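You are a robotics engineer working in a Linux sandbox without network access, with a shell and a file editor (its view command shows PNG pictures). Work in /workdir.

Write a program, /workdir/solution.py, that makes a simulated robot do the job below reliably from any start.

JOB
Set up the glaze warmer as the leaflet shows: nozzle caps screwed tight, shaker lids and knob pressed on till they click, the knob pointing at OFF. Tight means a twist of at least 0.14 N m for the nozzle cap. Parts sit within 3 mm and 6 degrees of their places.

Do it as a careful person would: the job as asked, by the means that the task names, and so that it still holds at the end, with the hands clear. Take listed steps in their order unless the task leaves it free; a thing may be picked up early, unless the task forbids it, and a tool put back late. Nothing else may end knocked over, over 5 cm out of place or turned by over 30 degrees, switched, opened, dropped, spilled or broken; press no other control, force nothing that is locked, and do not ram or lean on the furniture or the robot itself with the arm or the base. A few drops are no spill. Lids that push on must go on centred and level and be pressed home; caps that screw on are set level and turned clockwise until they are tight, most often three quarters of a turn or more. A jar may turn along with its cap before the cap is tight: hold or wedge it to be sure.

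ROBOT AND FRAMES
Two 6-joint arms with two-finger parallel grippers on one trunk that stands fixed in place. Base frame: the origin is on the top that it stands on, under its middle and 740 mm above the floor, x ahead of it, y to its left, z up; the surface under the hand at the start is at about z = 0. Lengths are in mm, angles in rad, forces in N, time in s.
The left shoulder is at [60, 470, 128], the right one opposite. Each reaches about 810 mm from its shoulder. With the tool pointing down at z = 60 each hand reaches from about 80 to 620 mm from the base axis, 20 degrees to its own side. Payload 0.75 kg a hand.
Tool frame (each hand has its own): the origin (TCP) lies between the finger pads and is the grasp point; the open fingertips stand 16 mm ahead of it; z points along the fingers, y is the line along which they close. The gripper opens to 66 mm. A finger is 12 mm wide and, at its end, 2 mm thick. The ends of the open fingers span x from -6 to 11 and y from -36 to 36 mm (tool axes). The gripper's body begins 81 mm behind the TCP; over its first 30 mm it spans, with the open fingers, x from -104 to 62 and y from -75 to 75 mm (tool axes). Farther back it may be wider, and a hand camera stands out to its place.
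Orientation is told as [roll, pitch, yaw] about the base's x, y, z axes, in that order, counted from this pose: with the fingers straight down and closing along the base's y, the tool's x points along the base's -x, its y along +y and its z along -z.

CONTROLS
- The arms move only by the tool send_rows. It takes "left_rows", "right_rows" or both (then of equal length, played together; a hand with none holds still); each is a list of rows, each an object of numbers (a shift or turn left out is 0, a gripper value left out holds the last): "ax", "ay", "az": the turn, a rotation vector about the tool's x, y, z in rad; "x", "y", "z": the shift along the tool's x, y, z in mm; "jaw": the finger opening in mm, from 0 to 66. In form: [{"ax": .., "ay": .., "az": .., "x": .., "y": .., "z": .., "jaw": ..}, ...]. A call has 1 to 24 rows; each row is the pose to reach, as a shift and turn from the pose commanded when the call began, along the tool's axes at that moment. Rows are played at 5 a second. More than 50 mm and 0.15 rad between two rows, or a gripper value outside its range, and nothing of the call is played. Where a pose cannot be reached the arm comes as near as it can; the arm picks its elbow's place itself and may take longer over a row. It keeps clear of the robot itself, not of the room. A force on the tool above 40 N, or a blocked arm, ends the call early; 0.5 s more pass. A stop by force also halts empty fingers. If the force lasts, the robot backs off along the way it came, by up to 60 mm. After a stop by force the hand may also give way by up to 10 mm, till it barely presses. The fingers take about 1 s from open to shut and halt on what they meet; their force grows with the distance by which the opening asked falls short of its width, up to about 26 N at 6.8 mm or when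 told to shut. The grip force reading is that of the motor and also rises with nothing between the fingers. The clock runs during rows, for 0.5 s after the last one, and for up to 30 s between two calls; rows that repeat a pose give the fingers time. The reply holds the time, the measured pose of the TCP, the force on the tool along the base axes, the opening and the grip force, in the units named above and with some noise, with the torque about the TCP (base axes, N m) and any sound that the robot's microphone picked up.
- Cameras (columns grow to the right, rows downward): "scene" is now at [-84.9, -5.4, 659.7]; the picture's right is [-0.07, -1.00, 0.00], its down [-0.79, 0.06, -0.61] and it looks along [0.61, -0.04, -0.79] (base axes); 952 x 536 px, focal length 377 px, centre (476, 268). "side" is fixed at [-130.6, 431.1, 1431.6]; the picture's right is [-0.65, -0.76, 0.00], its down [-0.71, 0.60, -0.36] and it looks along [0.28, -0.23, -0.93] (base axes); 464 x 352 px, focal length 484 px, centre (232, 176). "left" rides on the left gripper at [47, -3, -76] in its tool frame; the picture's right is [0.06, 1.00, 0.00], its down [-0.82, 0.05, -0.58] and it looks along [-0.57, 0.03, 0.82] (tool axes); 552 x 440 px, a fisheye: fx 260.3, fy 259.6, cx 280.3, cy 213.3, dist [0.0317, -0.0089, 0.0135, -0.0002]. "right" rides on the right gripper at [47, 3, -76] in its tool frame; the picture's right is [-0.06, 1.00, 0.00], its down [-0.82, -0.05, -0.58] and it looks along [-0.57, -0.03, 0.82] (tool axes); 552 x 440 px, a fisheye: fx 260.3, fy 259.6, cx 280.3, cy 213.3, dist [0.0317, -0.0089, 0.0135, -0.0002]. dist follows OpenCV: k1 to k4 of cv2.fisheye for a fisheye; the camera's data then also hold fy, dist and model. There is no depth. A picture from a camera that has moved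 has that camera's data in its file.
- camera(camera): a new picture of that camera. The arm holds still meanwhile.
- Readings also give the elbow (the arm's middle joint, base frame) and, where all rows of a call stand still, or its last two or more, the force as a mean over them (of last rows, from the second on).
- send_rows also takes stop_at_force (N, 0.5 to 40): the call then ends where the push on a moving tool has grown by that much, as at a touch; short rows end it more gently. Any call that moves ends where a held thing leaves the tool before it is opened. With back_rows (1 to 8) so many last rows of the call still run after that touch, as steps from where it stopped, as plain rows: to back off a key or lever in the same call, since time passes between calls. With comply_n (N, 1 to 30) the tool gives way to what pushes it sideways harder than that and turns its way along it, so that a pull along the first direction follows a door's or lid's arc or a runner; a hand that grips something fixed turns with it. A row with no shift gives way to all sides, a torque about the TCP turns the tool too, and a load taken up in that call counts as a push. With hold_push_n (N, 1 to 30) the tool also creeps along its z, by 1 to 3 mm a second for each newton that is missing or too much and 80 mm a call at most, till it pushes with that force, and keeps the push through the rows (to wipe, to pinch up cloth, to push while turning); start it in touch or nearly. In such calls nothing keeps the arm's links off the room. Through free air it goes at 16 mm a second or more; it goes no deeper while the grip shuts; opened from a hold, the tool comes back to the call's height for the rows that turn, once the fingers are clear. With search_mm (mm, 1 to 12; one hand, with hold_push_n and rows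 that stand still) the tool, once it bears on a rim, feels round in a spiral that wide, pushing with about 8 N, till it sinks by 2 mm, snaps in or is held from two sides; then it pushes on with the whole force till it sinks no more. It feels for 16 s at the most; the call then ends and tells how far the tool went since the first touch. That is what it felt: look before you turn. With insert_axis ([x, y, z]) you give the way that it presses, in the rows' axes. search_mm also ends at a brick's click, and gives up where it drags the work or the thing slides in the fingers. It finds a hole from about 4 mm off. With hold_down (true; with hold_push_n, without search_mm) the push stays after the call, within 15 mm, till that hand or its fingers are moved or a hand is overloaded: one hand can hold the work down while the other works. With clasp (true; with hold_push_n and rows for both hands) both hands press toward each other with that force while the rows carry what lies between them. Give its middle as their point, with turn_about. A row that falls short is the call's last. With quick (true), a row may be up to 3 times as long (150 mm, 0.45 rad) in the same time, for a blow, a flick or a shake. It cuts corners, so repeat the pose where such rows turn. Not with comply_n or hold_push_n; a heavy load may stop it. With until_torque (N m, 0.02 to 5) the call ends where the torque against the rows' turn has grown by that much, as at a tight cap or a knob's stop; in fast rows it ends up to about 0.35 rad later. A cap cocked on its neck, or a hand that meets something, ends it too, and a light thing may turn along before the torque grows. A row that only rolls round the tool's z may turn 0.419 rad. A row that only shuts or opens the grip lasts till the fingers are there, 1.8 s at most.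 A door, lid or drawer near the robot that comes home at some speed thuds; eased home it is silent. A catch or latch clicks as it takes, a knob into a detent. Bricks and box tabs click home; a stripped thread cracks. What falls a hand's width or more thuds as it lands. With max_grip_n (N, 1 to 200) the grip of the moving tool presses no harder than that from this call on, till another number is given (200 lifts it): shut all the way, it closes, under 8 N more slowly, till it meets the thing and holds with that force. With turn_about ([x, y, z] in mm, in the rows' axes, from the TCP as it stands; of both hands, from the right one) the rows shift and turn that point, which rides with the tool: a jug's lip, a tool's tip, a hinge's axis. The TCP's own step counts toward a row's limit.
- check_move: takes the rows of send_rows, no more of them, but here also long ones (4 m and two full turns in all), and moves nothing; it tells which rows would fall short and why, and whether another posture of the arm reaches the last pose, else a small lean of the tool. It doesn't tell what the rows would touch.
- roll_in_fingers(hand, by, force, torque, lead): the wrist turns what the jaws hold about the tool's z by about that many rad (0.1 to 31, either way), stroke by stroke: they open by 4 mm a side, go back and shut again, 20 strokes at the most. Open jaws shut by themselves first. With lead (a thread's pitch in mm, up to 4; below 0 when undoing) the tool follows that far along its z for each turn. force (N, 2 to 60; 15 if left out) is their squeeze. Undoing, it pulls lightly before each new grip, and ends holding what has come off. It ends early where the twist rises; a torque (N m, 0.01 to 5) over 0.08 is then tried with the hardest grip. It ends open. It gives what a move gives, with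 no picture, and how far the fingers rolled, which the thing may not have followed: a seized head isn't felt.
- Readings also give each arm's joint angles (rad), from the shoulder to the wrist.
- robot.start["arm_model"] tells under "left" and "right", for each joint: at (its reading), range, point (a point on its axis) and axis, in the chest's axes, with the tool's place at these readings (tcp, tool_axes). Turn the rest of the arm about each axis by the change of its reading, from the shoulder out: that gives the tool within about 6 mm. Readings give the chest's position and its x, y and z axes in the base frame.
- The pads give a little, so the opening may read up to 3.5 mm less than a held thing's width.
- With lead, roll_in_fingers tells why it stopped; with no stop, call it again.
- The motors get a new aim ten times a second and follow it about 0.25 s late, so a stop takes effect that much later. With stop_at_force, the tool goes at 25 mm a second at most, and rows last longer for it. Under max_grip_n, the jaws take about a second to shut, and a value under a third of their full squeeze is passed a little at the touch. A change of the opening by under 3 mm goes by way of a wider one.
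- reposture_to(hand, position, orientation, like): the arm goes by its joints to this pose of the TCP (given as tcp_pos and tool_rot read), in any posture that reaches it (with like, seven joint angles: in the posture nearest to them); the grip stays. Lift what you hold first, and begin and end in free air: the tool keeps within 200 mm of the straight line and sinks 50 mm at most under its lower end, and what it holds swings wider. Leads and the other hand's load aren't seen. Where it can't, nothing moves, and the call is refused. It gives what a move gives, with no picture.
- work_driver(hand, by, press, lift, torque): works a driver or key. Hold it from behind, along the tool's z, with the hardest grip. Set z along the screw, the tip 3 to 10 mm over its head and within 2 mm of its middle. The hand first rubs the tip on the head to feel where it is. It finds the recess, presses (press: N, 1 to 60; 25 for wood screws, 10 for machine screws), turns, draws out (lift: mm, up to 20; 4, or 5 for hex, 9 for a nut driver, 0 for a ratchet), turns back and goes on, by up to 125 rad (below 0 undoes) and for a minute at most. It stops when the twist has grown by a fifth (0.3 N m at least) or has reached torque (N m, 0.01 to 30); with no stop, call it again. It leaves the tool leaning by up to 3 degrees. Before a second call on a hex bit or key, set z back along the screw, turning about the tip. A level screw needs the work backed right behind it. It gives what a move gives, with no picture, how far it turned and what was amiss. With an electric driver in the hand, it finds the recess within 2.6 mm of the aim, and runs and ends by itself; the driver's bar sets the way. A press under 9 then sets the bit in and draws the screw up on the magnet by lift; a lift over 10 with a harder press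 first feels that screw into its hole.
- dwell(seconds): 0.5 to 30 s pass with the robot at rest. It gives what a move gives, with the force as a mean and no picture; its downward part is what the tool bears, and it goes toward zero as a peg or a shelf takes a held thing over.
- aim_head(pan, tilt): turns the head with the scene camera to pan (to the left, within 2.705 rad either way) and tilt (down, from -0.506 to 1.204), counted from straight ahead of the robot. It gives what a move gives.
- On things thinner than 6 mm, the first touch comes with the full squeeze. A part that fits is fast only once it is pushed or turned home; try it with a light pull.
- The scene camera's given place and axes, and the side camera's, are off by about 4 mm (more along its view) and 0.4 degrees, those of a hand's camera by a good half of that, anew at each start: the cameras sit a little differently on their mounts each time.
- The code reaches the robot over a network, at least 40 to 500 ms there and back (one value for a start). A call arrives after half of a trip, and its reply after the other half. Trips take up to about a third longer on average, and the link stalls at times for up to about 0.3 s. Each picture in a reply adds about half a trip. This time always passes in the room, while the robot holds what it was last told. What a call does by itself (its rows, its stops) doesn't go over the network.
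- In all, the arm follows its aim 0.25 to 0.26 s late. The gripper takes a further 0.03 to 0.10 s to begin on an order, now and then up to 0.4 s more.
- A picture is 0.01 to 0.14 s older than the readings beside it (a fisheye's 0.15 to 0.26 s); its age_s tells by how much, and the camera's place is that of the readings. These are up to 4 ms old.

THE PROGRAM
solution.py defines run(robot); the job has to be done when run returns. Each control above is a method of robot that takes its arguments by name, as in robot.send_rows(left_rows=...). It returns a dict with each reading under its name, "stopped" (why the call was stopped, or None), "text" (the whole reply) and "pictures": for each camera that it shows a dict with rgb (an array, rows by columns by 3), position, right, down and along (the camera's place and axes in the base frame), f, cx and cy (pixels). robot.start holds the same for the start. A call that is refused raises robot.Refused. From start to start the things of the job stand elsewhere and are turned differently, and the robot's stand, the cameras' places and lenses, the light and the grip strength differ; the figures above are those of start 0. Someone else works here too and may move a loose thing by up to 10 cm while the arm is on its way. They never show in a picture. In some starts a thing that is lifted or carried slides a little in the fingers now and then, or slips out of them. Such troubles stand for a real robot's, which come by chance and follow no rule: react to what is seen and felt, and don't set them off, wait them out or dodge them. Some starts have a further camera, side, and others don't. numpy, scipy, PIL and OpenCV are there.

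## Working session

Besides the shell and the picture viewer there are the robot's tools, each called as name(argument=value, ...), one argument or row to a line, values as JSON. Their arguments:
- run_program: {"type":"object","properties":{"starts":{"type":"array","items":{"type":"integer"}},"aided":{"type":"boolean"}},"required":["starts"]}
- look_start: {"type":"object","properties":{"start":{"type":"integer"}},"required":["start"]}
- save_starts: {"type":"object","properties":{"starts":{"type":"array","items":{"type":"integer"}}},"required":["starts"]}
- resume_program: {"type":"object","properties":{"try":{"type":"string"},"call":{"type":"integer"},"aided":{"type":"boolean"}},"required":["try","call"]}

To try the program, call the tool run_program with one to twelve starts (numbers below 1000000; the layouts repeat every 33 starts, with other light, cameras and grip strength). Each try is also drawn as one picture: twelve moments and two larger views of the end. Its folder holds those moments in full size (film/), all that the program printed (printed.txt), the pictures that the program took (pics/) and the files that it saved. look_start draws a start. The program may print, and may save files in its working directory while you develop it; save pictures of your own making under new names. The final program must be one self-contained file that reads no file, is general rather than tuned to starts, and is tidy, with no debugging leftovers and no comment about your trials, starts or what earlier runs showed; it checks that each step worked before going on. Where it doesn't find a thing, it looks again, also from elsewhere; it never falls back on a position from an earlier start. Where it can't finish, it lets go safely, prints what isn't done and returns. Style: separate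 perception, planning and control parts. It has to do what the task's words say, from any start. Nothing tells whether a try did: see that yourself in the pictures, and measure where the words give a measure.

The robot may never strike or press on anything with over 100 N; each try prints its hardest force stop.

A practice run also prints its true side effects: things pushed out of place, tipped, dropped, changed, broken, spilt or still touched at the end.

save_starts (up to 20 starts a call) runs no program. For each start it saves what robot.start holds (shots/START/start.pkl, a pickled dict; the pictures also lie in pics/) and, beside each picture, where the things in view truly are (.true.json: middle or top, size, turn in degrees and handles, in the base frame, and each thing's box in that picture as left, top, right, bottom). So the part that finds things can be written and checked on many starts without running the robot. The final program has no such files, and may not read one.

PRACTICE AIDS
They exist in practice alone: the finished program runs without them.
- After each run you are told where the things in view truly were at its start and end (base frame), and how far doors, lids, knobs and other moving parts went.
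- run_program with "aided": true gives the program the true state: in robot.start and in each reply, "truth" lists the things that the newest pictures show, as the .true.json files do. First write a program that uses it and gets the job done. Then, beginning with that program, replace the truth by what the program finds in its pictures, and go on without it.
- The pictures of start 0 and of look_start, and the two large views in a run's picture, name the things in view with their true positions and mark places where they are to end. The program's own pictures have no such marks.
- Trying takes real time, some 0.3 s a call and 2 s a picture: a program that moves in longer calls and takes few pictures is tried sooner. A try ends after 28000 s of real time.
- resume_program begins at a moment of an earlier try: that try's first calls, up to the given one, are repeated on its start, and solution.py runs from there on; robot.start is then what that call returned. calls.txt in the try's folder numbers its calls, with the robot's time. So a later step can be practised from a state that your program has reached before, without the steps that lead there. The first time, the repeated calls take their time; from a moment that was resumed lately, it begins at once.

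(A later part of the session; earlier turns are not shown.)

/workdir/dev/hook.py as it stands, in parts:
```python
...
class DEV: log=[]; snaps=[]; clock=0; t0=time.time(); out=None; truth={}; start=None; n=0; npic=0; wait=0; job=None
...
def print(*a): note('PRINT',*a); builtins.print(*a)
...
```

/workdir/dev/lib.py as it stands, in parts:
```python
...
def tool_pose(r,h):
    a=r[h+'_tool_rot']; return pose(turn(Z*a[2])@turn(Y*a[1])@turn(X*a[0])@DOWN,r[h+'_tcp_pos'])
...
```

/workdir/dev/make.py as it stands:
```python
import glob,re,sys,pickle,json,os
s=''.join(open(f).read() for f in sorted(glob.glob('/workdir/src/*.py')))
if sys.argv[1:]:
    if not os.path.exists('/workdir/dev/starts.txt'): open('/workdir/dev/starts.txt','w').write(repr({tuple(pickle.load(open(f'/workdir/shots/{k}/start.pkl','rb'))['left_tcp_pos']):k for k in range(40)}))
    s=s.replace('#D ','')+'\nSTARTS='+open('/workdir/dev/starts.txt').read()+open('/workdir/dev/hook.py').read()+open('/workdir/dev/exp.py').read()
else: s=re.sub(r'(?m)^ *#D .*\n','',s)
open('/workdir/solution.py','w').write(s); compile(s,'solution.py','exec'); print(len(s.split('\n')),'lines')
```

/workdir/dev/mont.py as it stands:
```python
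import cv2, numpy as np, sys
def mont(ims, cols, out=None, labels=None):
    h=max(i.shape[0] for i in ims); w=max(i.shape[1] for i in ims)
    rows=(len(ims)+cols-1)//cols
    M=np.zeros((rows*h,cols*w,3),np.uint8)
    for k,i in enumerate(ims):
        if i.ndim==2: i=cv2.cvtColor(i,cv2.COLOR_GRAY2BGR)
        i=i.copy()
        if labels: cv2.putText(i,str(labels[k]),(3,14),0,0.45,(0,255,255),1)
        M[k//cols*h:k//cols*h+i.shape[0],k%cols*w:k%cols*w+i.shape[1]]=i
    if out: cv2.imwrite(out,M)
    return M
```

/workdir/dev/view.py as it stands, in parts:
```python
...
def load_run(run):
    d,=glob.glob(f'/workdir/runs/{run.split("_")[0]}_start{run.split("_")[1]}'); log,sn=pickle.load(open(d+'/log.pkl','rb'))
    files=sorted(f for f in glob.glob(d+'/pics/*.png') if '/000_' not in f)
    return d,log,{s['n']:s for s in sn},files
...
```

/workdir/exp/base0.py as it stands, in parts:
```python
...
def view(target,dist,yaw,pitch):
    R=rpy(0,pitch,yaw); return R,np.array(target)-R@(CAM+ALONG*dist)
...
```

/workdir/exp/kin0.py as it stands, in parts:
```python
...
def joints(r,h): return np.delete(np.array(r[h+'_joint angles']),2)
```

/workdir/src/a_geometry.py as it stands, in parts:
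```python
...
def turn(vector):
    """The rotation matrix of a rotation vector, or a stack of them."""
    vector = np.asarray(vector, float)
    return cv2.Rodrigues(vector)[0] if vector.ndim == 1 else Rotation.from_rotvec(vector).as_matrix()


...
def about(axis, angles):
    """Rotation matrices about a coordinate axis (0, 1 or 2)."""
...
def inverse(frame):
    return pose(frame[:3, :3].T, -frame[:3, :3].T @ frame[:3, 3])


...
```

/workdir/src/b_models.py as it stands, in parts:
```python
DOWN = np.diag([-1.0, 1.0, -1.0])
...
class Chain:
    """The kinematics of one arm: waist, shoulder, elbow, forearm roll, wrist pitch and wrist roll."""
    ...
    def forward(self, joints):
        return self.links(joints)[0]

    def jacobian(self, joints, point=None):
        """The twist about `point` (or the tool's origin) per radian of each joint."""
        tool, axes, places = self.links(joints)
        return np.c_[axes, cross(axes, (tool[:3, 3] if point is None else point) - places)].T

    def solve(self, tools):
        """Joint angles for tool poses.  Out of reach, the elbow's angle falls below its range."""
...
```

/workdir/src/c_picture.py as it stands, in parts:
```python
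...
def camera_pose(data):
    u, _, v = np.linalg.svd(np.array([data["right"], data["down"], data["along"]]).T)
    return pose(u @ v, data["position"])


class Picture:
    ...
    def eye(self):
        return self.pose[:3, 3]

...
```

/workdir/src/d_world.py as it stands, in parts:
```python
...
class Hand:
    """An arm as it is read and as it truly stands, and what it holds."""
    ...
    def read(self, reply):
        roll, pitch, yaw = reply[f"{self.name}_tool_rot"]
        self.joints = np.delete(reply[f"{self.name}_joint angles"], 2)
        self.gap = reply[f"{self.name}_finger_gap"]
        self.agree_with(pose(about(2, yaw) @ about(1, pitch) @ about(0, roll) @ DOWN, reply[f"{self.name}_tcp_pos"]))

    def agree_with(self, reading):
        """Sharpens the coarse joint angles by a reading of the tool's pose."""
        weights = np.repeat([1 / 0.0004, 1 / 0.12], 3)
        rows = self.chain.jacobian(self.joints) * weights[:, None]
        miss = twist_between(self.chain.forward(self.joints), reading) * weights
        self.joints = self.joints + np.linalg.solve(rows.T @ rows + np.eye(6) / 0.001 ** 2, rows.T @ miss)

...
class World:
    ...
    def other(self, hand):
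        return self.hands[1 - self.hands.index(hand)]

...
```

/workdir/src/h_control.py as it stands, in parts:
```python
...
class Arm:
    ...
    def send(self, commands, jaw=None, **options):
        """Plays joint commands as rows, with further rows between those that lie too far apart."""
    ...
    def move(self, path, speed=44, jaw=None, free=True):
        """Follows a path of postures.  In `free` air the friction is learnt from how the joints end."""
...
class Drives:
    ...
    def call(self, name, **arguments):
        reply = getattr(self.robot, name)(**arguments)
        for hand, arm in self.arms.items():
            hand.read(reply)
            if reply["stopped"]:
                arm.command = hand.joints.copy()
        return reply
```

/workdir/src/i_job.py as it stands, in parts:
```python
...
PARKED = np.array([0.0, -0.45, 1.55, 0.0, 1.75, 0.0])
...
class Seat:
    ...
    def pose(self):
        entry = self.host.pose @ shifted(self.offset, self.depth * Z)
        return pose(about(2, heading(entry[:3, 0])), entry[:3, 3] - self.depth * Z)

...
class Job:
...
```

```bash
cd /workdir && cat > dev/joints.py <<'E'
import sys; sys.path.insert(0,'/workdir/dev')
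from lib import *
from view import load_run
def series(run):
    d,log,sn,files=load_run(run); st=log[0][2]; out=[]
    H={h:Hand(h,st) for h in('left','right')}; C={h:H[h].chain.forward(H[h].joints) for h in H}
    for i,(n,a,r) in enumerate(log[1:],1):
        if n=='camera':
            h=a['camera']
            if h in H:
                H[h].agree_with(camera_pose(r['pictures'][h])@inverse(H[h].told_mount)); out.append(dict(i=i,h=h,t=r.get('clock'),q=H[h].joints,c=H[h].chain.solve(C[h]),pic=1,act=0))
            continue
        for h in H:
            H[h].read(r); rows=a.get(h+'_rows')
            if rows: w=rows[-1]; C[h]=C[h]@pose(turn([w.get(k,0) for k in('ax','ay','az')]),[w.get(k,0) for k in'xyz'])
            if n=='reposture_to' and a['hand']==h: C[h]=pose(Rotation.from_euler('xyz',a['orientation']).as_matrix()@DOWN,a['position'])
            if r['stopped']: C[h]=H[h].chain.forward(H[h].joints)
            J=H[h].chain.jacobian(H[h].joints); tau=-J.T@np.r_[r[h+'_torque'],np.array(r[h+'_force'])/1e3]
            out.append(dict(i=i,h=h,t=r['clock'],q=H[h].joints,c=H[h].chain.solve(C[h]),tau=tau,pic=0,act=bool(rows),enc=np.delete(r[h+'_joint angles'],2),qp=H[h].chain.solve(tool_pose(r,h)),rows=len(rows or ())))
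    return out
if __name__=='__main__':
    S=series(sys.argv[1]); np.set_printoptions(formatter={'float':lambda x:'%6.1f'%x})
    for h in('left','right'):
        s=[x for x in S if x['h']==h and x['act'] and x['i']>24]; L=np.array([x['c']-x['q'] for x in s]); T=np.array([x['tau'] for x in s])
        A=np.c_[L,np.ones(len(L))]; K=np.linalg.lstsq(A,T,rcond=None)[0]; print(K.T); print('res mrad',(T-A@K).std(0)/np.diag(K)*1e3)
        if h==sys.argv[2]: kp=np.diag(K)
    s=[x for x in S if x['h']==sys.argv[2] and int(sys.argv[3])<=x['i']<=int(sys.argv[4])]; q0=s[-1]['q']
    for x in s: print(x['i'],x['t'],'c',(x['c']-q0)*1e3,'q',(x['q']-q0)*1e3,*(('enc-q',(x['enc']-x['q'])*1e3,'tau',x['tau']/kp*1e3) if not x['pic'] else ()))
E
OMP_NUM_THREADS=1 python3 dev/joints.py 005_13 left 164 188
```

```text
[[ 110.6    1.9   -5.9   60.5    0.2   -5.5    0.2]
 [  18.4   16.7  236.6  -60.3  163.0  -15.2    1.1]
 [  27.7 -125.5  442.6  -97.2  366.8  -37.6   -0.4]
 [  54.2    0.2    2.4   41.8    0.1    2.4    0.1]
 [   0.4 -118.8  224.3  -36.4  241.3    7.3   -1.1]
 [  -7.7    0.2   -1.5   -1.5    0.2    7.3   -0.0]]
res mrad [   3.5   71.1    4.6    4.2    4.7    4.5]
[[  57.3   -8.3  -20.3   10.6  -47.0  -83.0    0.2]
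 [  23.4   56.3   67.0 -108.8  -28.4 -145.5    1.8]
 [  71.3  -23.0   96.8 -163.8   90.4 -210.1    0.7]
 [  12.3   -2.4   -7.7   47.5   -1.4   28.9   -0.2]
 [  29.6  -78.3   29.8 -131.3   81.6 -131.9   -1.0]
 [  -2.2   -0.7   -1.8    0.7   -1.3    3.6   -0.0]]
res mrad [  20.4   35.8   30.2    8.3   27.4   11.1]
164 242.9 c [  -2.4  -49.8   11.6    1.3  -14.8   -1.9] q [   1.5    9.0    0.1   -2.1   -1.4   -4.0] enc-q [  -0.7    0.2   -0.2    0.1    1.3   -0.2] tau [  -5.3   56.4   13.0   -4.4   21.3  -10.2]
165 244.0 c [  -3.0  -61.4   16.3    1.3  -17.2    1.2] q [   0.8   -8.4   12.7   -0.5  -12.2   -0.8] enc-q [   0.0   -0.4   -0.8   -1.4    1.1   -1.4] tau [   1.0   54.5   12.7   -0.5   20.7    0.7]
166 245.0 c [  -3.8  -61.4   25.3    1.3  -23.1    1.2] q [   0.8  -12.2   28.1   -1.5  -22.2   -1.0] enc-q [   0.0    0.4   -0.2   -0.5    1.0   -1.2] tau [  -0.9   39.0   12.9   -2.3   21.5    6.2]
167 246.0 c [  -3.2  -61.4   25.3    1.3  -23.1    1.2] q [   0.7  -12.3   29.2   -1.5  -23.3   -0.9] enc-q [   0.1    0.5   -0.3   -0.4    0.2   -0.3] tau [   6.8   54.7   12.9    5.7   20.8    2.1]
168 247.0 c [  -3.2  -61.4   25.3    1.3  -23.1    1.2] q [   0.5  -13.1   30.0   -1.5  -23.3   -1.1] enc-q [   0.3   -0.7   -1.1   -0.4    0.2   -0.1] tau [   0.5   46.9   12.1   -0.9   19.7    7.6]
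169 None c [  -3.2  -61.4   25.3    1.3  -23.1    1.2] q [   1.4  -16.0   33.9    0.8  -23.1   -0.3]
170 248.7 c [  -4.5   -1.9    8.3    1.3  -15.7    3.3] q [   0.3   12.4    6.8    0.2   -8.5    6.9] enc-q [   0.5   -0.2    0.1   -0.2   -0.6   -1.1] tau [   0.9 -176.6  -13.7    0.5  -17.6    0.8]
171 249.8 c [  -4.3  -55.3   10.0    1.3  -15.7    1.5] q [   0.3   -4.5    8.5   -1.2  -10.7    7.6] enc-q [   0.5   -0.3   -0.6    1.3   -0.4   -1.8] tau [  -1.2   55.4   13.1   -1.8   21.7   -4.5]
172 250.8 c [  -3.4  -55.3   12.8    1.3  -15.7    2.1] q [   0.2   -5.3    9.6   -1.2  -11.1    7.5] enc-q [   0.6    0.5    0.4    1.3   -0.1   -1.7] tau [  -1.5   29.0   11.3   -1.9   19.4   -7.2]
173 251.8 c [  -3.4  -55.3   13.4    1.3  -15.7    2.1] q [  -0.2   -5.7   13.2    0.2  -13.0    7.3] enc-q [   1.0    0.9    0.7   -0.1    0.9   -1.5] tau [   0.8   55.4   13.0    0.5   21.3    2.0]
174 None c [  -3.4  -55.3   13.4    1.3  -15.7    2.1] q [   1.2   -9.0   17.1    1.2  -12.3    7.5]
175 253.5 c [  -3.4  -20.6   13.4   -6.1  -15.7   -0.1] q [  -0.5   -6.5   19.5   -3.7  -12.5    6.7] enc-q [   1.3   -0.3   -0.5   -0.3    0.4   -0.8] tau [  -4.1 -200.5  -13.7   -4.1  -16.4   -9.0]
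176 254.5 c [  -3.4  -20.6   16.5    3.4  -15.7   -1.5] q [  -0.1   -5.2   17.4   -4.6  -10.3    1.0] enc-q [   0.9    0.4   -0.4    0.7   -0.8   -0.2] tau [   3.0 -126.5   -8.3    4.9   -9.9   -5.3]
177 255.5 c [  -3.4  -20.6   13.9    2.7  -15.7   -3.5] q [   0.0   -4.9   17.3   -4.6  -10.5    1.1] enc-q [   0.8    0.1   -0.3    0.7   -0.7   -0.3] tau [   1.6  -94.7   -7.3    2.7   -9.4   -1.2]
178 256.5 c [  -3.4  -20.6   14.0    2.6  -15.7   -3.4] q [   0.0   -4.9   17.3   -4.6  -10.5    1.1] enc-q [   0.8    0.1   -0.3    0.7   -0.7   -0.3] tau [  -0.4 -100.3   -7.2    0.9   -9.0    1.5]
179 None c [  -3.4  -20.6   14.0    2.6  -15.7   -3.4] q [   1.1   -7.3   20.8   -2.5  -10.3    1.6]
180 258.3 c [  -3.4  -19.2   13.7    2.6  -15.7   -3.4] q [   0.1   -4.0   16.0   -4.6  -10.0    1.2] enc-q [   0.7    0.2   -1.1    0.7   -1.1   -0.4] tau [   2.9 -119.8   -7.8    3.3   -9.4   -6.7]
181 259.3 c [  -3.4  -19.2   12.0    2.7  -15.7   -1.7] q [   0.3   -3.2   17.1    0.2  -15.5    0.1] enc-q [   0.5   -0.6   -0.2   -0.1    1.4    0.7] tau [  -2.6    7.9    1.2   -0.0    1.7   -2.9]
182 260.4 c [  -3.0  -19.2    9.7    2.7  -12.9   -1.7] q [   0.3   -3.8   18.7    0.2  -16.7    0.1] enc-q [   0.5    0.0    0.2   -0.1    0.6    0.7] tau [   1.6  -26.5    0.5    3.0    1.6   -0.3]
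183 261.4 c [  -3.0  -19.2   10.8    2.7  -13.7   -1.7] q [   0.6   -3.4   18.8   -0.7  -15.9    0.2] enc-q [   0.2   -0.4    0.2    0.8   -0.3    0.6] tau [  -1.0  -15.4    0.5    0.3    1.3   -2.9]
184 None c [  -3.0  -19.2   10.8    2.7  -13.7   -1.7] q [   1.3   -6.3   22.4    1.3  -15.4    1.4]
185 263.0 c [  -3.0  -19.2   13.9    2.7  -16.4   -1.6] q [   0.3   -3.1   18.8   -0.0  -15.6    0.1] enc-q [   0.5   -0.7    0.2    0.1   -0.5    0.7] tau [   0.6 -100.9   -6.0    3.1   -6.3    4.7]
186 264.1 c [  -3.0  -19.2    6.2    2.7  -12.1    1.6] q [   0.1   -0.9    0.9   -0.7   -0.4   -0.0] enc-q [   0.7   -0.9    0.0    0.8    0.3    0.8] tau [  -3.0 -196.9  -14.1   -1.8  -17.6   -6.1]
187 265.1 c [  -3.0  -19.2    6.7    2.8  -10.8    1.2] q [  -0.3   -1.0    1.0    0.2   -1.6   -0.3] enc-q [   1.1   -0.8   -0.0   -0.1    1.4    1.1] tau [  -2.8  -57.7   -4.7   -1.3   -6.6    8.0]
188 266.1 c [  -3.0  -19.2    7.0    3.5  -11.0    0.9] q [   0.0    0.0    0.0    0.0    0.0    0.0] enc-q [   0.8    0.2    0.9    0.1   -0.1    0.8] tau [  -1.1  -62.8   -4.3   -0.3   -5.8    9.4]
```

```bash
cd /workdir && sed -n 186,188p runs/005_start13/calls.txt | cut -c1-400; cp dev/exp.py dev/exp005.py; cat > dev/exp.py <<'E'
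def jrun(job):
    rng=np.random.default_rng(0); W=np.array([3,20,10,5,7,6])*1e-3
    hand=job.world.hands[0]; arm=job.drives.arms[hand]; other=job.drives.arms[job.world.hands[1]]
    other.move([np.r_[other.hand.joints[0],PARKED[1:5],other.hand.joints[5]],PARKED])
    def absolute(q):
        T=hand.chain.forward(q); arm.command=q.copy()
        job.drives.call('reposture_to',hand=hand.name,position=T[:3,3].tolist(),orientation=Rotation.from_matrix(T[:3,:3]@DOWN).as_euler('xyz').tolist(),like=np.insert(q,2,0).tolist())
    q0=hand.chain.solve(pose(DOWN,(300,60,170))); arm.move([q0]); absolute(q0); out=[]
    def rec(tag,t=None): out.append((tag,DEV.clock,arm.command-q0,hand.joints-q0,None if t is None else t-q0,DEV.last['left_force']))
    if DEV.start in (8,13):
        for j in (2,4,0,3,1):
            for s in [1]*14+[-1]*24:
                q=arm.command+np.eye(6)[j]*s*max(W[j]/4.5,.001)
                arm.send([q]*2) if DEV.start==8 else absolute(q); rec(j)
    if DEV.start==21:
        for tag,amp in dict(d1=[2,-1.8,1.6,-1.4,1.2,-1,.8,-.6,.4,-.2,0,0],d2=np.repeat([1.6,-1.4,1.2,-1,.8,-.6,.3,0],2)).items():
            for i in range(28):
                t=q0+rng.uniform(-1,1,6)*.008; arm.send([t+a*W for a in amp]); rec(tag,t)
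    if DEV.start==4:
        D=np.array([1,-1,1,1,-1,1])
        for tag,back in dict(r1=[12,12,0,0],r2=[12,12,8,5,2.5,1,0,0],r3=[5,5,0,0]).items():
            for i in range(28):
                t=q0+rng.uniform(-1,1,6)*.004; arm.send([t-D*b*1e-3+D*W*(1 if k>1 else -1) for k,b in enumerate(back)]); rec(tag,t)
                if i%4==0: job.drives.call('dwell',seconds=1.5); rec(tag+'w',t)
    pickle.dump(out,open('out.pkl','wb'))
Job.run=jrun
E
python3 dev/make.py dev
```

```text
186 264.1 s send_rows
187 265.1 s send_rows
188 266.1 s send_rows
2182 lines
```

run_program(
  starts=[8,13,21,4],
  aided=true,
)

```text
start 8: the program ran to its end; ended at 223 s after 193 calls; force stops 0; side effects: none; picture: runs/006_start8/film.png
truly, at the start (base frame, mm): water insert middle [432.0, 357.0, 55.0], turned 93.0 degrees; well plate middle [320.0, 315.0, 31.0], turned -90.0 degrees; chocolate glaze bottle middle [409.0, 205.0, 71.0], turned 74.0 degrees; strawberry glaze bottle middle [142.0, 218.0, 59.0], turned 52.0 degrees; pandan glaze bottle middle [136.0, 324.0, 59.0], turned -160.0 degrees; red sugar shaker middle [149.0, -205.0, 30.0], turned 130.0 degrees; yellow sugar shaker middle [232.0, -262.0, 42.0], turned 174.0 degrees; blue sugar shaker middle [236.0, -335.0, 42.0], turned 164.0 degrees; dial thermometer middle [491.0, -288.0, 10.0], turned 154.0 degrees; nozzle cap middle [366.0, -172.0, 33.0], turned -180.0 degrees; nozzle cap middle [375.0, -253.0, 33.0], turned -90.0 degrees; nozzle cap middle [392.0, -318.0, 33.0], turned 164.0 degrees; shaker lid middle [297.0, -175.0, 20.0], turned -90.0 degrees; shaker lid middle [297.0, -253.0, 20.0], turned -90.0 degrees; shaker lid middle [323.0, -347.0, 20.0], turned 39.0 degrees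; heat knob middle [454.0, -105.0, 23.0], turned 96.0 degrees
truly, at the end (base frame, mm): water insert middle [432.0, 357.0, 55.0], turned 93.0 degrees; well plate middle [320.0, 315.0, 31.0], turned -90.0 degrees; chocolate glaze bottle middle [409.0, 205.0, 71.0], turned 74.0 degrees; strawberry glaze bottle middle [142.0, 218.0, 59.0], turned 52.0 degrees; pandan glaze bottle middle [136.0, 324.0, 59.0], turned -160.0 degrees; red sugar shaker middle [149.0, -205.0, 30.0], turned 130.0 degrees; yellow sugar shaker middle [232.0, -262.0, 42.0], turned 174.0 degrees; blue sugar shaker middle [236.0, -335.0, 42.0], turned 164.0 degrees; dial thermometer middle [491.0, -288.0, 10.0], turned 154.0 degrees; nozzle cap middle [366.0, -172.0, 33.0], turned -180.0 degrees; nozzle cap middle [375.0, -253.0, 33.0], turned -90.0 degrees; nozzle cap middle [392.0, -318.0, 33.0], turned 164.0 degrees; shaker lid middle [297.0, -175.0, 20.0], turned -90.0 degrees; shaker lid middle [297.0, -253.0, 20.0], turned -90.0 degrees; shaker lid middle [323.0, -347.0, 20.0], turned 39.0 degrees; heat knob middle [454.0, -105.0, 23.0], turned 96.0 degrees
real 224 waiting 223 calls 193 pics 0 clock 223.0

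start 13: the program ran to its end; ended at 162 s after 193 calls; force stops 0; side effects: none; picture: runs/006_start13/film.png
truly, at the start (base frame, mm): water insert middle [493.0, 426.0, 53.0], turned -81.0 degrees; well plate middle [320.0, 365.0, 31.0], turned -90.0 degrees; chocolate glaze bottle middle [142.0, 232.0, 59.0], turned 170.0 degrees; strawberry glaze bottle middle [195.0, 306.0, 71.0], turned -45.0 degrees; pandan glaze bottle middle [119.0, 9.0, 59.0], turned -95.0 degrees; red sugar shaker middle [217.0, -125.0, 42.0], turned -90.0 degrees; yellow sugar shaker middle [121.0, -233.0, 20.0], turned -90.0 degrees; blue sugar shaker middle [125.0, -330.0, 20.0], turned 93.0 degrees; dial thermometer middle [245.0, -323.0, 22.0], turned -109.0 degrees; nozzle cap middle [403.0, -153.0, 33.0], turned 88.0 degrees; nozzle cap middle [375.0, -203.0, 33.0], turned -90.0 degrees; nozzle cap middle [341.0, -271.0, 33.0], turned -99.0 degrees; shaker lid middle [308.0, -100.0, 20.0], turned -123.0 degrees; shaker lid middle [297.0, -203.0, 20.0], turned -90.0 degrees; shaker lid middle [278.0, -263.0, 20.0], turned -8.0 degrees; heat knob middle [493.0, -179.0, 17.0], turned 113.0 degrees
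truly, at the end (base frame, mm): water insert middle [493.0, 426.0, 53.0], turned -81.0 degrees; well plate middle [320.0, 365.0, 31.0], turned -90.0 degrees; chocolate glaze bottle middle [142.0, 232.0, 59.0], turned 170.0 degrees; strawberry glaze bottle middle [195.0, 306.0, 71.0], turned -45.0 degrees; pandan glaze bottle middle [119.0, 9.0, 59.0], turned -95.0 degrees; red sugar shaker middle [217.0, -125.0, 42.0], turned -90.0 degrees; yellow sugar shaker middle [121.0, -233.0, 20.0], turned -90.0 degrees; blue sugar shaker middle [125.0, -330.0, 20.0], turned 93.0 degrees; dial thermometer middle [245.0, -323.0, 22.0], turned -109.0 degrees; nozzle cap middle [403.0, -153.0, 33.0], turned 88.0 degrees; nozzle cap middle [375.0, -203.0, 33.0], turned -90.0 degrees; nozzle cap middle [341.0, -271.0, 33.0], turned -99.0 degrees; shaker lid middle [308.0, -100.0, 20.0], turned -123.0 degrees; shaker lid middle [297.0, -203.0, 20.0], turned -90.0 degrees; shaker lid middle [278.0, -263.0, 20.0], turned -8.0 degrees; heat knob middle [493.0, -179.0, 17.0], turned 113.0 degrees
real 175 waiting 174 calls 193 pics 0 clock 161.5

start 21: the program ran to its end; ended at 204 s after 59 calls; force stops 0; side effects: none; picture: runs/006_start21/film.png
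truly, at the start (base frame, mm): water insert middle [469.0, 420.0, 55.0], turned 128.0 degrees; well plate middle [320.0, 365.0, 31.0], turned -90.0 degrees; chocolate glaze bottle middle [121.0, 195.0, 59.0], turned -61.0 degrees; strawberry glaze bottle middle [141.0, 111.0, 59.0], turned -96.0 degrees; pandan glaze bottle middle [132.0, 277.0, 59.0], turned 156.0 degrees; red sugar shaker middle [217.0, -188.0, 42.0], turned 9.0 degrees; yellow sugar shaker middle [143.0, -231.0, 30.0], turned 35.0 degrees; blue sugar shaker middle [242.0, -332.0, 42.0], turned 84.0 degrees; dial thermometer middle [395.0, -375.0, 10.0], turned 143.0 degrees; nozzle cap middle [375.0, -125.0, 33.0], turned -90.0 degrees; nozzle cap middle [349.0, -209.0, 33.0], turned 179.0 degrees; nozzle cap middle [375.0, -281.0, 33.0], turned -90.0 degrees; shaker lid middle [296.0, -109.0, 20.0], turned -98.0 degrees; shaker lid middle [297.0, -203.0, 20.0], turned -90.0 degrees; shaker lid middle [307.0, -316.0, 20.0], turned 48.0 degrees; heat knob middle [397.0, -37.0, 23.0], turned 180.0 degrees
truly, at the end (base frame, mm): water insert middle [469.0, 420.0, 55.0], turned 128.0 degrees; well plate middle [320.0, 365.0, 31.0], turned -90.0 degrees; chocolate glaze bottle middle [121.0, 195.0, 59.0], turned -61.0 degrees; strawberry glaze bottle middle [141.0, 111.0, 59.0], turned -96.0 degrees; pandan glaze bottle middle [132.0, 277.0, 59.0], turned 156.0 degrees; red sugar shaker middle [217.0, -188.0, 42.0], turned 9.0 degrees; yellow sugar shaker middle [143.0, -231.0, 30.0], turned 35.0 degrees; blue sugar shaker middle [242.0, -332.0, 42.0], turned 84.0 degrees; dial thermometer middle [395.0, -375.0, 10.0], turned 143.0 degrees; nozzle cap middle [375.0, -125.0, 33.0], turned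 -90.0 degrees; nozzle cap middle [349.0, -209.0, 33.0], turned 179.0 degrees; nozzle cap middle [375.0, -281.0, 33.0], turned -90.0 degrees; shaker lid middle [296.0, -109.0, 20.0], turned -98.0 degrees; shaker lid middle [297.0, -203.0, 20.0], turned -90.0 degrees; shaker lid middle [307.0, -316.0, 20.0], turned 48.0 degrees; heat knob middle [397.0, -37.0, 23.0], turned 180.0 degrees
real 198 waiting 197 calls 59 pics 0 clock 204.4

start 4: the program ran to its end; ended at 210 s after 108 calls; force stops 0; side effects: none; picture: runs/006_start4/film.png
truly, at the start (base frame, mm): water insert middle [488.0, 407.0, 54.0], turned 167.0 degrees; well plate middle [320.0, 365.0, 31.0], turned -90.0 degrees; chocolate glaze bottle middle [143.0, 198.0, 59.0], turned 163.0 degrees; strawberry glaze bottle middle [196.0, 537.0, 59.0], turned 8.0 degrees; pandan glaze bottle middle [185.0, 363.0, 71.0], turned 25.0 degrees; red sugar shaker middle [125.0, -132.0, 30.0], turned 168.0 degrees; yellow sugar shaker middle [182.0, -198.0, 42.0], turned -62.0 degrees; blue sugar shaker middle [185.0, -281.0, 42.0], turned -120.0 degrees; dial thermometer middle [434.0, -327.0, 22.0], turned 94.0 degrees; nozzle cap middle [351.0, -100.0, 33.0], turned -56.0 degrees; nozzle cap middle [387.0, -230.0, 33.0], turned -91.0 degrees; nozzle cap middle [319.0, -373.0, 21.0], turned -161.0 degrees; shaker lid middle [275.0, -129.0, 20.0], turned 10.0 degrees; shaker lid middle [297.0, -203.0, 20.0], turned -90.0 degrees; shaker lid middle [297.0, -281.0, 20.0], turned -90.0 degrees; heat knob middle [443.0, -150.0, 23.0], turned -90.0 degrees
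truly, at the end (base frame, mm): water insert middle [488.0, 407.0, 54.0], turned 167.0 degrees; well plate middle [320.0, 365.0, 31.0], turned -90.0 degrees; chocolate glaze bottle middle [143.0, 198.0, 59.0], turned 163.0 degrees; strawberry glaze bottle middle [196.0, 537.0, 59.0], turned 8.0 degrees; pandan glaze bottle middle [185.0, 363.0, 71.0], turned 25.0 degrees; red sugar shaker middle [125.0, -132.0, 30.0], turned 168.0 degrees; yellow sugar shaker middle [182.0, -198.0, 42.0], turned -62.0 degrees; blue sugar shaker middle [185.0, -281.0, 42.0], turned -120.0 degrees; dial thermometer middle [434.0, -327.0, 22.0], turned 94.0 degrees; nozzle cap middle [351.0, -100.0, 33.0], turned -56.0 degrees; nozzle cap middle [387.0, -230.0, 33.0], turned -91.0 degrees; nozzle cap middle [319.0, -373.0, 21.0], turned -161.0 degrees; shaker lid middle [275.0, -129.0, 20.0], turned 10.0 degrees; shaker lid middle [297.0, -203.0, 20.0], turned -90.0 degrees; shaker lid middle [297.0, -281.0, 20.0], turned -90.0 degrees; heat knob middle [443.0, -150.0, 23.0], turned -90.0 degrees
real 211 waiting 210 calls 108 pics 0 clock 210.0
```

```bash
cd /workdir && python3 -c "import matplotlib" ; python3 - <<'E'
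import pickle,numpy as np,cv2
np.set_printoptions(precision=1,suppress=True,linewidth=220,floatmode='fixed')
im=np.full((900,1600,3),255,np.uint8); cols=[(0,0,0),(0,0,255),(0,160,0),(255,0,0),(255,0,255),(0,160,200)]
for r,k in enumerate((8,13)):
    o=pickle.load(open(f'runs/006_start{k}/out.pkl','rb')); c=np.array([x[2] for x in o])*1e3; q=np.array([x[3] for x in o])*1e3
    for v in range(-30,31,10): cv2.line(im,(0,225+450*r-v*6),(1600,225+450*r-v*6),(220,220,220))
    for j in range(5):
        s=3 if j==1 else 6
        cv2.polylines(im,[np.c_[np.arange(len(c))*8.3,225+450*r-s*c[:,j]].astype('i4')],False,cols[j],1,cv2.LINE_AA)
        for p in np.c_[np.arange(len(c))*8.3,225+450*r-s*q[:,j]].astype(int): cv2.circle(im,tuple(p),2,cols[j],-1)
cv2.imwrite('v/a.png',im)
for k in (21,4):
    o=pickle.load(open(f'runs/006_start{k}/out.pkl','rb'))
    for t in dict.fromkeys(x[0] for x in o):
        e=np.array([x[3]-x[4] for x in o if x[0]==t])*1e3; print(t,e.mean(0),e.std(0))
E
```

```text
d1 [-0.5 23.4  6.7 -0.5 -0.7 -0.7] [0.8 1.5 2.7 0.7 2.0 1.3]
d2 [-0.4 24.0  4.7 -1.0  0.6 -0.5] [0.9 2.3 2.2 0.9 1.6 2.5]
r1 [-1.1 21.6  9.8  3.9 -3.7  2.1] [1.3 1.7 3.4 1.8 2.3 2.8]
r1w [-0.7 19.7 12.9  4.5 -4.9  2.0] [0.7 1.7 4.0 0.7 1.7 3.1]
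r2 [ 0.5 23.5  6.6  0.5 -0.3  3.4] [1.2 2.1 3.5 1.6 3.3 1.9]
r2w [ 1.1 22.1  7.8 -0.2 -0.5  4.2] [0.8 1.7 2.5 0.5 2.5 1.3]
r3 [ 0.4 23.6  5.9  0.8 -1.3  2.7] [1.3 2.1 4.0 1.9 3.5 2.9]
r3w [ 0.8 21.0  9.7  1.6 -3.4  3.3] [1.3 2.8 4.7 1.5 3.9 1.6]Traceback (most recent call last):
  File "<string>", line 1, in <module>
    import matplotlib
ModuleNotFoundError: No module named 'matplotlib'
```

View /workdir/v/a.png

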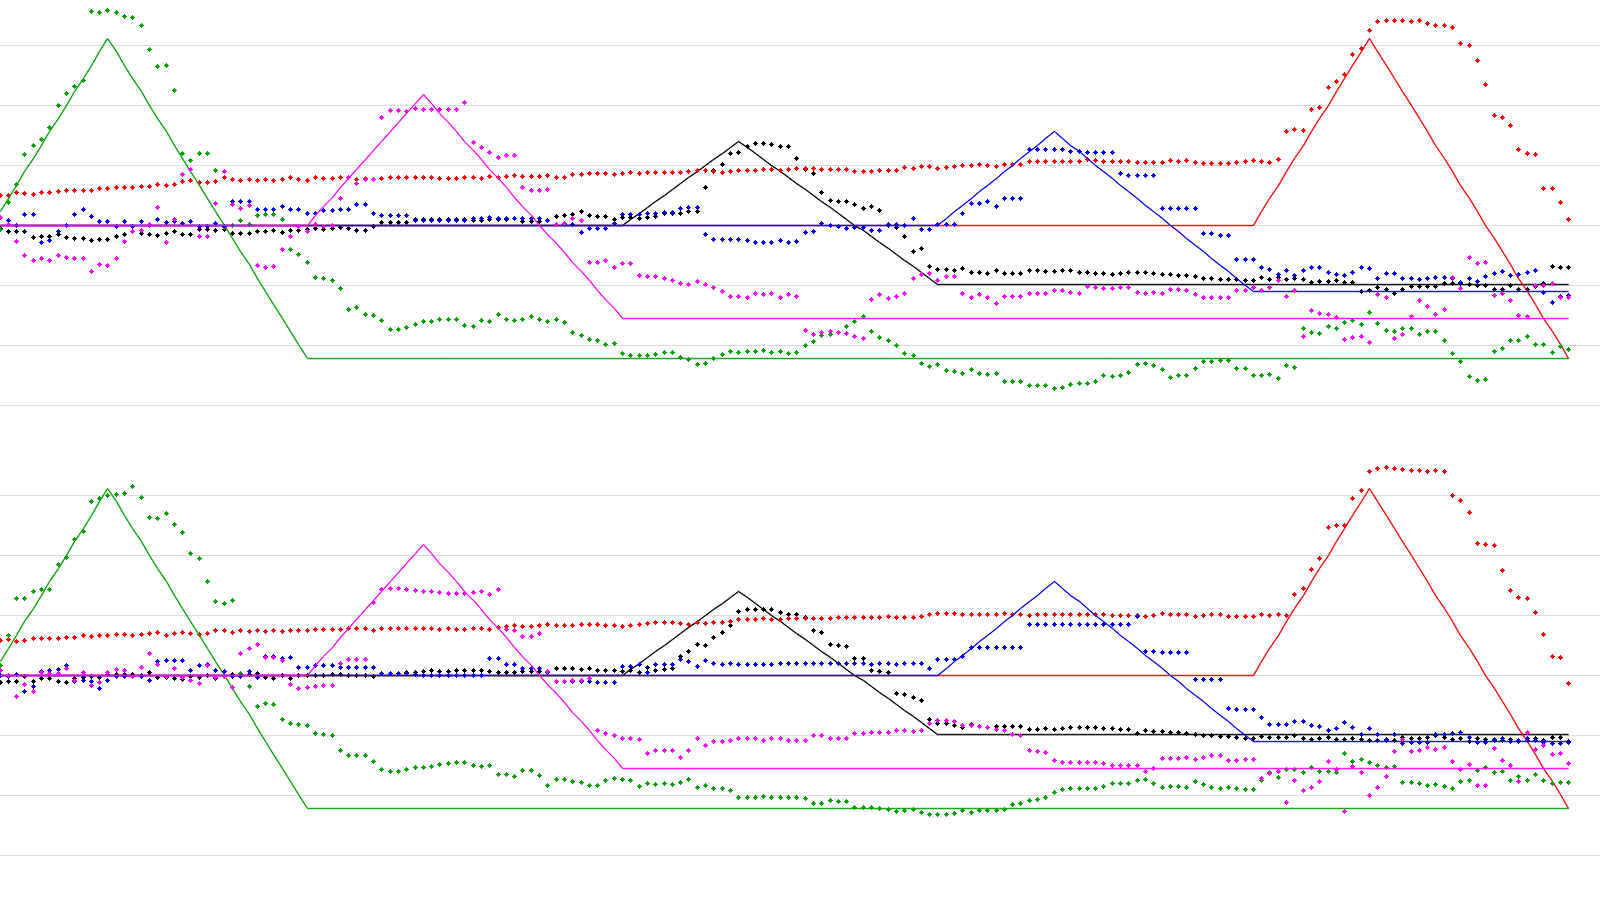

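```bash
cd /workdir && cat > /tmp/a.py <<'E'
import sys; sys.path.insert(0,'/workdir/dev')
from lib import *
np.set_printoptions(precision=1,suppress=True,linewidth=220,floatmode='fixed')
ch=Chain((60,470,128)); q0=ch.solve(pose(DOWN,(300,60,170))); print(q0.round(2).tolist()); J=ch.jacobian(q0); R=about(2,-q0[0]); J=block_diag(R.T,R.T)@J; print(J*np.repeat([1,1e-3],3)[:,None]*100); print(np.linalg.inv(J)[:,3:].T*1e3)
o=pickle.load(open(f'runs/006_start21/out.pkl','rb')); e=np.array([x[3]-x[4] for x in o])@J.T*np.repeat([1e3,1],3); e[:28]-=e[:28].mean(0); e[28:]-=e[28:].mean(0)
print(e[:28].T); print(e[:28].std(0)*10,np.diff(e[:28],axis=0).std(0)/2**.5*10); print(e[28:].std(0)*10,np.diff(e[28:],axis=0).std(0)/2**.5*10)
o=pickle.load(open(f'runs/006_start4/out.pkl','rb'))
for t in('r1','r2','r3'): e=np.array([x[3]-x[4] for x in o if x[0]==t])@J.T*np.repeat([1e3,1],3); print(t,e.std(0)*10,np.diff(e,axis=0).std(0)/2**.5*10)
log,_=pickle.load(open('runs/006_start8/log.pkl','rb'))
print(np.array([np.delete(r['right_joint angles'],2) for n,a,r in log[3::8]]).T*1e3)
E
OMP_NUM_THREADS=1 python3 /tmp/a.py
```

```text
[1.04, 0.41, 1.19, -0.0, 1.54, 1.04]
[[   0.0   -0.0   -0.0 -100.0   -0.0    0.0]
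 [   0.0  100.0  100.0    0.0  100.0    0.0]
 [-100.0    0.0    0.0    3.0    0.0  100.0]
 [   0.0    4.2  -20.9   -0.0  -20.0   -0.0]
 [ -47.5   -0.0   -0.0  -20.0   -0.0    0.0]
 [   0.0  -47.5  -30.0   -0.0    0.0    0.0]]
[[ 0.0  3.9 -6.2  0.0  2.3  0.0]
 [-2.1 -0.0  0.0 -0.0 -0.0 -2.1]
 [-0.0 -0.1 -3.2 -0.0  3.3 -0.0]]
[[-0.8 -0.6 -0.3 -1.7  1.3 -0.9  0.2 -0.2 -0.2  0.8 -0.1  0.8 -0.1 -0.1  0.6  1.9 -0.3 -0.3 -1.0  0.1 -0.9  0.5  0.0  0.4  0.6  0.1 -0.6  0.7]
 [ 0.3  0.2 -2.5  3.0 -0.8  2.3  3.0  1.2 -3.7  3.0  1.7 -2.7 -3.7  3.0  5.2 -0.6 -4.1 -1.7  0.2 -1.2  0.8  1.2 -0.9 -0.9 -0.8 -2.1 -1.3  2.2]
 [-1.1 -0.0  1.2  1.7  0.8 -1.1  0.4  1.3 -0.8 -0.9 -1.0 -2.6  0.1 -1.5  1.4  0.9  0.0  1.8 -1.3  0.8  1.5 -1.4  0.8 -3.1 -0.0 -0.1  1.4  0.8]
 [-0.6  0.2  0.1 -0.2  0.2 -0.9 -0.3  0.3  0.5 -0.6 -0.1  0.2  0.3 -0.6  0.1  0.1  0.7  0.1  0.2  0.2 -0.2 -0.5  0.2  0.3 -0.2  0.1  0.5  0.2]
 [-0.1 -0.0 -0.2 -0.5 -0.3  0.2 -0.3 -0.4 -0.0 -0.0 -0.4 -0.7  0.4  0.8  0.0  0.3 -0.1  0.5 -0.0  0.1 -0.0  0.1  0.2 -0.6  0.8 -0.2  0.3  0.2]
 [-1.2 -0.3  1.1 -1.1 -0.0 -1.5 -1.5 -1.0  0.5 -1.2 -0.7  0.6  0.8 -1.0 -1.3  1.2  0.6  1.6 -0.1  0.7  0.6  0.6  0.7  0.3  0.9  1.1  0.1 -0.5]]
[ 7.5 23.2 12.7  3.8  3.7  9.2] [ 8.1 23.0 13.1  3.8  3.9  8.0]
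[ 8.8 22.3 22.7  4.2  3.9 10.0] [ 8.1 22.6 23.2  4.4  4.0  9.7]
r1 [17.5 14.2 25.5  4.5  4.4  5.2] [17.1 13.2 23.5  3.5  4.2  4.6]
r2 [16.0 21.0 22.4  2.8  4.3  3.2] [17.8 17.7 22.8  3.0  4.5  2.9]
r3 [18.6 21.7 26.9  4.0  3.7  3.8] [17.2 23.7 29.5  3.8  3.3  3.7]
[[ -38.0  -40.0  -40.0  -40.0  -40.0  -40.0  -40.0  -40.0  -40.0  -40.0  -40.0  -40.0  -40.0  -40.0  -40.0  -40.0  -40.0  -40.0  -40.0  -40.0  -40.0  -40.0  -40.0  -40.0]
 [-469.0 -471.0 -471.0 -471.0 -473.0 -473.0 -473.0 -473.0 -475.0 -475.0 -475.0 -475.0 -475.0 -475.0 -475.0 -475.0 -475.0 -475.0 -476.0 -476.0 -476.0 -476.0 -476.0 -476.0]
 [1562.0 1562.0 1562.0 1562.0 1562.0 1562.0 1562.0 1564.0 1564.0 1566.0 1566.0 1566.0 1566.0 1566.0 1566.0 1566.0 1566.0 1566.0 1566.0 1566.0 1566.0 1566.0 1566.0 1566.0]
 [  28.0   26.0   26.0   26.0   26.0   26.0   26.0   26.0   26.0   26.0   26.0   26.0   26.0   26.0   26.0   26.0   26.0   26.0   26.0   26.0   26.0   26.0   26.0   26.0]
 [1763.0 1763.0 1763.0 1763.0 1763.0 1763.0 1761.0 1761.0 1761.0 1761.0 1761.0 1761.0 1761.0 1761.0 1761.0 1761.0 1761.0 1761.0 1761.0 1761.0 1761.0 1761.0 1761.0 1761.0]
 [ -28.0  -28.0  -28.0  -28.0  -28.0  -28.0  -28.0  -28.0  -30.0  -30.0  -30.0  -30.0  -30.0  -30.0  -30.0  -30.0  -30.0  -30.0  -30.0  -30.0  -30.0  -30.0  -30.0  -30.0]]
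```

```bash
cd /workdir
cat > /tmp/a.py <<'E'
import sys; sys.path.insert(0,'/workdir/dev')
from joints import *
d,log,sn,f=load_run('005_8')
for t in log[0][2]['truth']: print(t['name'],t['size'],t.get('foot_top_z'),end='; ')
print(); print(load_run('005_13')[1][248][2]['text'].split('right_elbow')[1])
S=[x for x in series('005_21') if x['h']=='right' and 299<=x['i']<=308 and not x['pic']]
for x in S: print(x['i'],(x['c']-x['q'])*1e3,x['tau'],(x['q']-S[0]['q'])*1e3)
E
OMP_NUM_THREADS=1 python3 /tmp/a.py; grep "^\(77\|83\|88\) .* pic" runs/005_start13/notes.txt
```

```text
water insert [223.0, 76.0, 86.0] [12.0, 98.0]; well plate [215.0, 67.0, 22.0] [20.0, 42.0]; chocolate glaze bottle [42.0, 42.0, 118.0] [12.0, 130.0]; strawberry glaze bottle [42.0, 42.0, 118.0] [0.0, 118.0]; pandan glaze bottle [42.0, 42.0, 118.0] [0.0, 118.0]; red sugar shaker [40.0, 40.0, 60.0] [0.0, 60.0]; yellow sugar shaker [40.0, 40.0, 60.0] [12.0, 72.0]; blue sugar shaker [40.0, 40.0, 60.0] [12.0, 72.0]; dial thermometer [33.0, 33.0, 77.0] [-21.0, 41.0]; nozzle cap [33.0, 33.0, 42.0] [12.0, 54.0]; nozzle cap [33.0, 33.0, 42.0] [12.0, 54.0]; nozzle cap [33.0, 33.0, 42.0] [12.0, 54.0]; shaker lid [43.0, 43.0, 16.0] [12.0, 28.0]; shaker lid [43.0, 43.0, 16.0] [12.0, 28.0]; shaker lid [43.0, 43.0, 16.0] [12.0, 28.0]; heat knob [32.0, 35.0, 21.0] [12.0, 33.0]; 
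: [159.4, -244.9, 303.6]
chest position: [0.0, -0.0, 128.1]
chest axes: [[1.0, 0.0, 0.0], [0.0, 1.0, 0.0], [0.0, 0.0, 1.0]]
head pan, tilt: [0.002, 1.018]
stopped: the force on the tool changed by as much as was asked; the commanded pose is now the measured one
fingers rolled: 5.236
strokes: 2
299 [  1.26  24.     8.56 -12.92 -12.7   -1.38] [ 0.64  6.46  4.76 -1.36  0.33 -0.05] [0. 0. 0. 0. 0. 0.]
301 [ -0.67  17.     9.69  -5.67 -14.81  -7.1 ] [ 0.75  5.26  3.49 -0.91 -0.25 -0.08] [  1.93  11.24   8.97  -7.25 -12.61  -4.57]
303 [  0.65  21.09  14.63  -9.23 -22.95  -7.43] [ 1.45  8.04  5.96 -1.25  0.32 -0.06] [  0.61  11.26  10.36  -3.64 -13.83  -8.85]
304 [  2.57  28.56  14.03 -13.84 -25.81  -7.04] [ 2.16 10.    6.78 -1.26 -0.1  -0.15] [ -1.31   7.92  17.29   1.02 -20.33 -13.87]
305 [  2.51  34.74  17.11 -13.58 -31.11 -10.17] [ 1.76 11.24  7.03 -1.28 -0.69 -0.19] [ -1.25   5.84  20.53   0.82 -24.39 -15.36]
306 [  2.76  41.2   19.18 -14.38 -35.53 -12.93] [ 1.9  12.55  7.49 -1.23 -1.07 -0.2 ] [ -1.5    3.5   24.79   1.68 -29.34 -17.23]
307 [  2.83  47.44  21.97 -14.39 -41.51 -17.37] [ 1.43 14.55  8.18 -1.5  -1.72 -0.29] [ -1.57   1.38  28.33   1.74 -32.72 -17.4 ]
308 [  3.02  58.52  17.13 -15.09 -37.54 -19.7 ] [ 2.28 16.52  9.53 -1.33 -1.68 -0.35] [ -1.77  -5.59  39.49   2.5  -46.05 -19.7 ]
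77 134    pic 24 well plate true [ 40.0   0.0 144.0] tilt 1 yaw -89.0 est-true [-0.6  0.1  0.2] tilt 0.8
83 140    pic 25 well plate true [ 43.0   2.0 110.0] tilt 23 yaw -90.0 est-true [-0.3 -0.3 -0.8] tilt 23.5
88 147    pic 26 well plate true [ 41.0   0.0 112.0] tilt 1 yaw -90.0 est-true [ 0.1  0.5 -1.3] tilt 1.6
```

```bash
cd /workdir && OMP_NUM_THREADS=1 python3 dev/view.py 005_13 67,109,69,005_8:26 60,0,480,300 2 r
```

```text
(no output)
```

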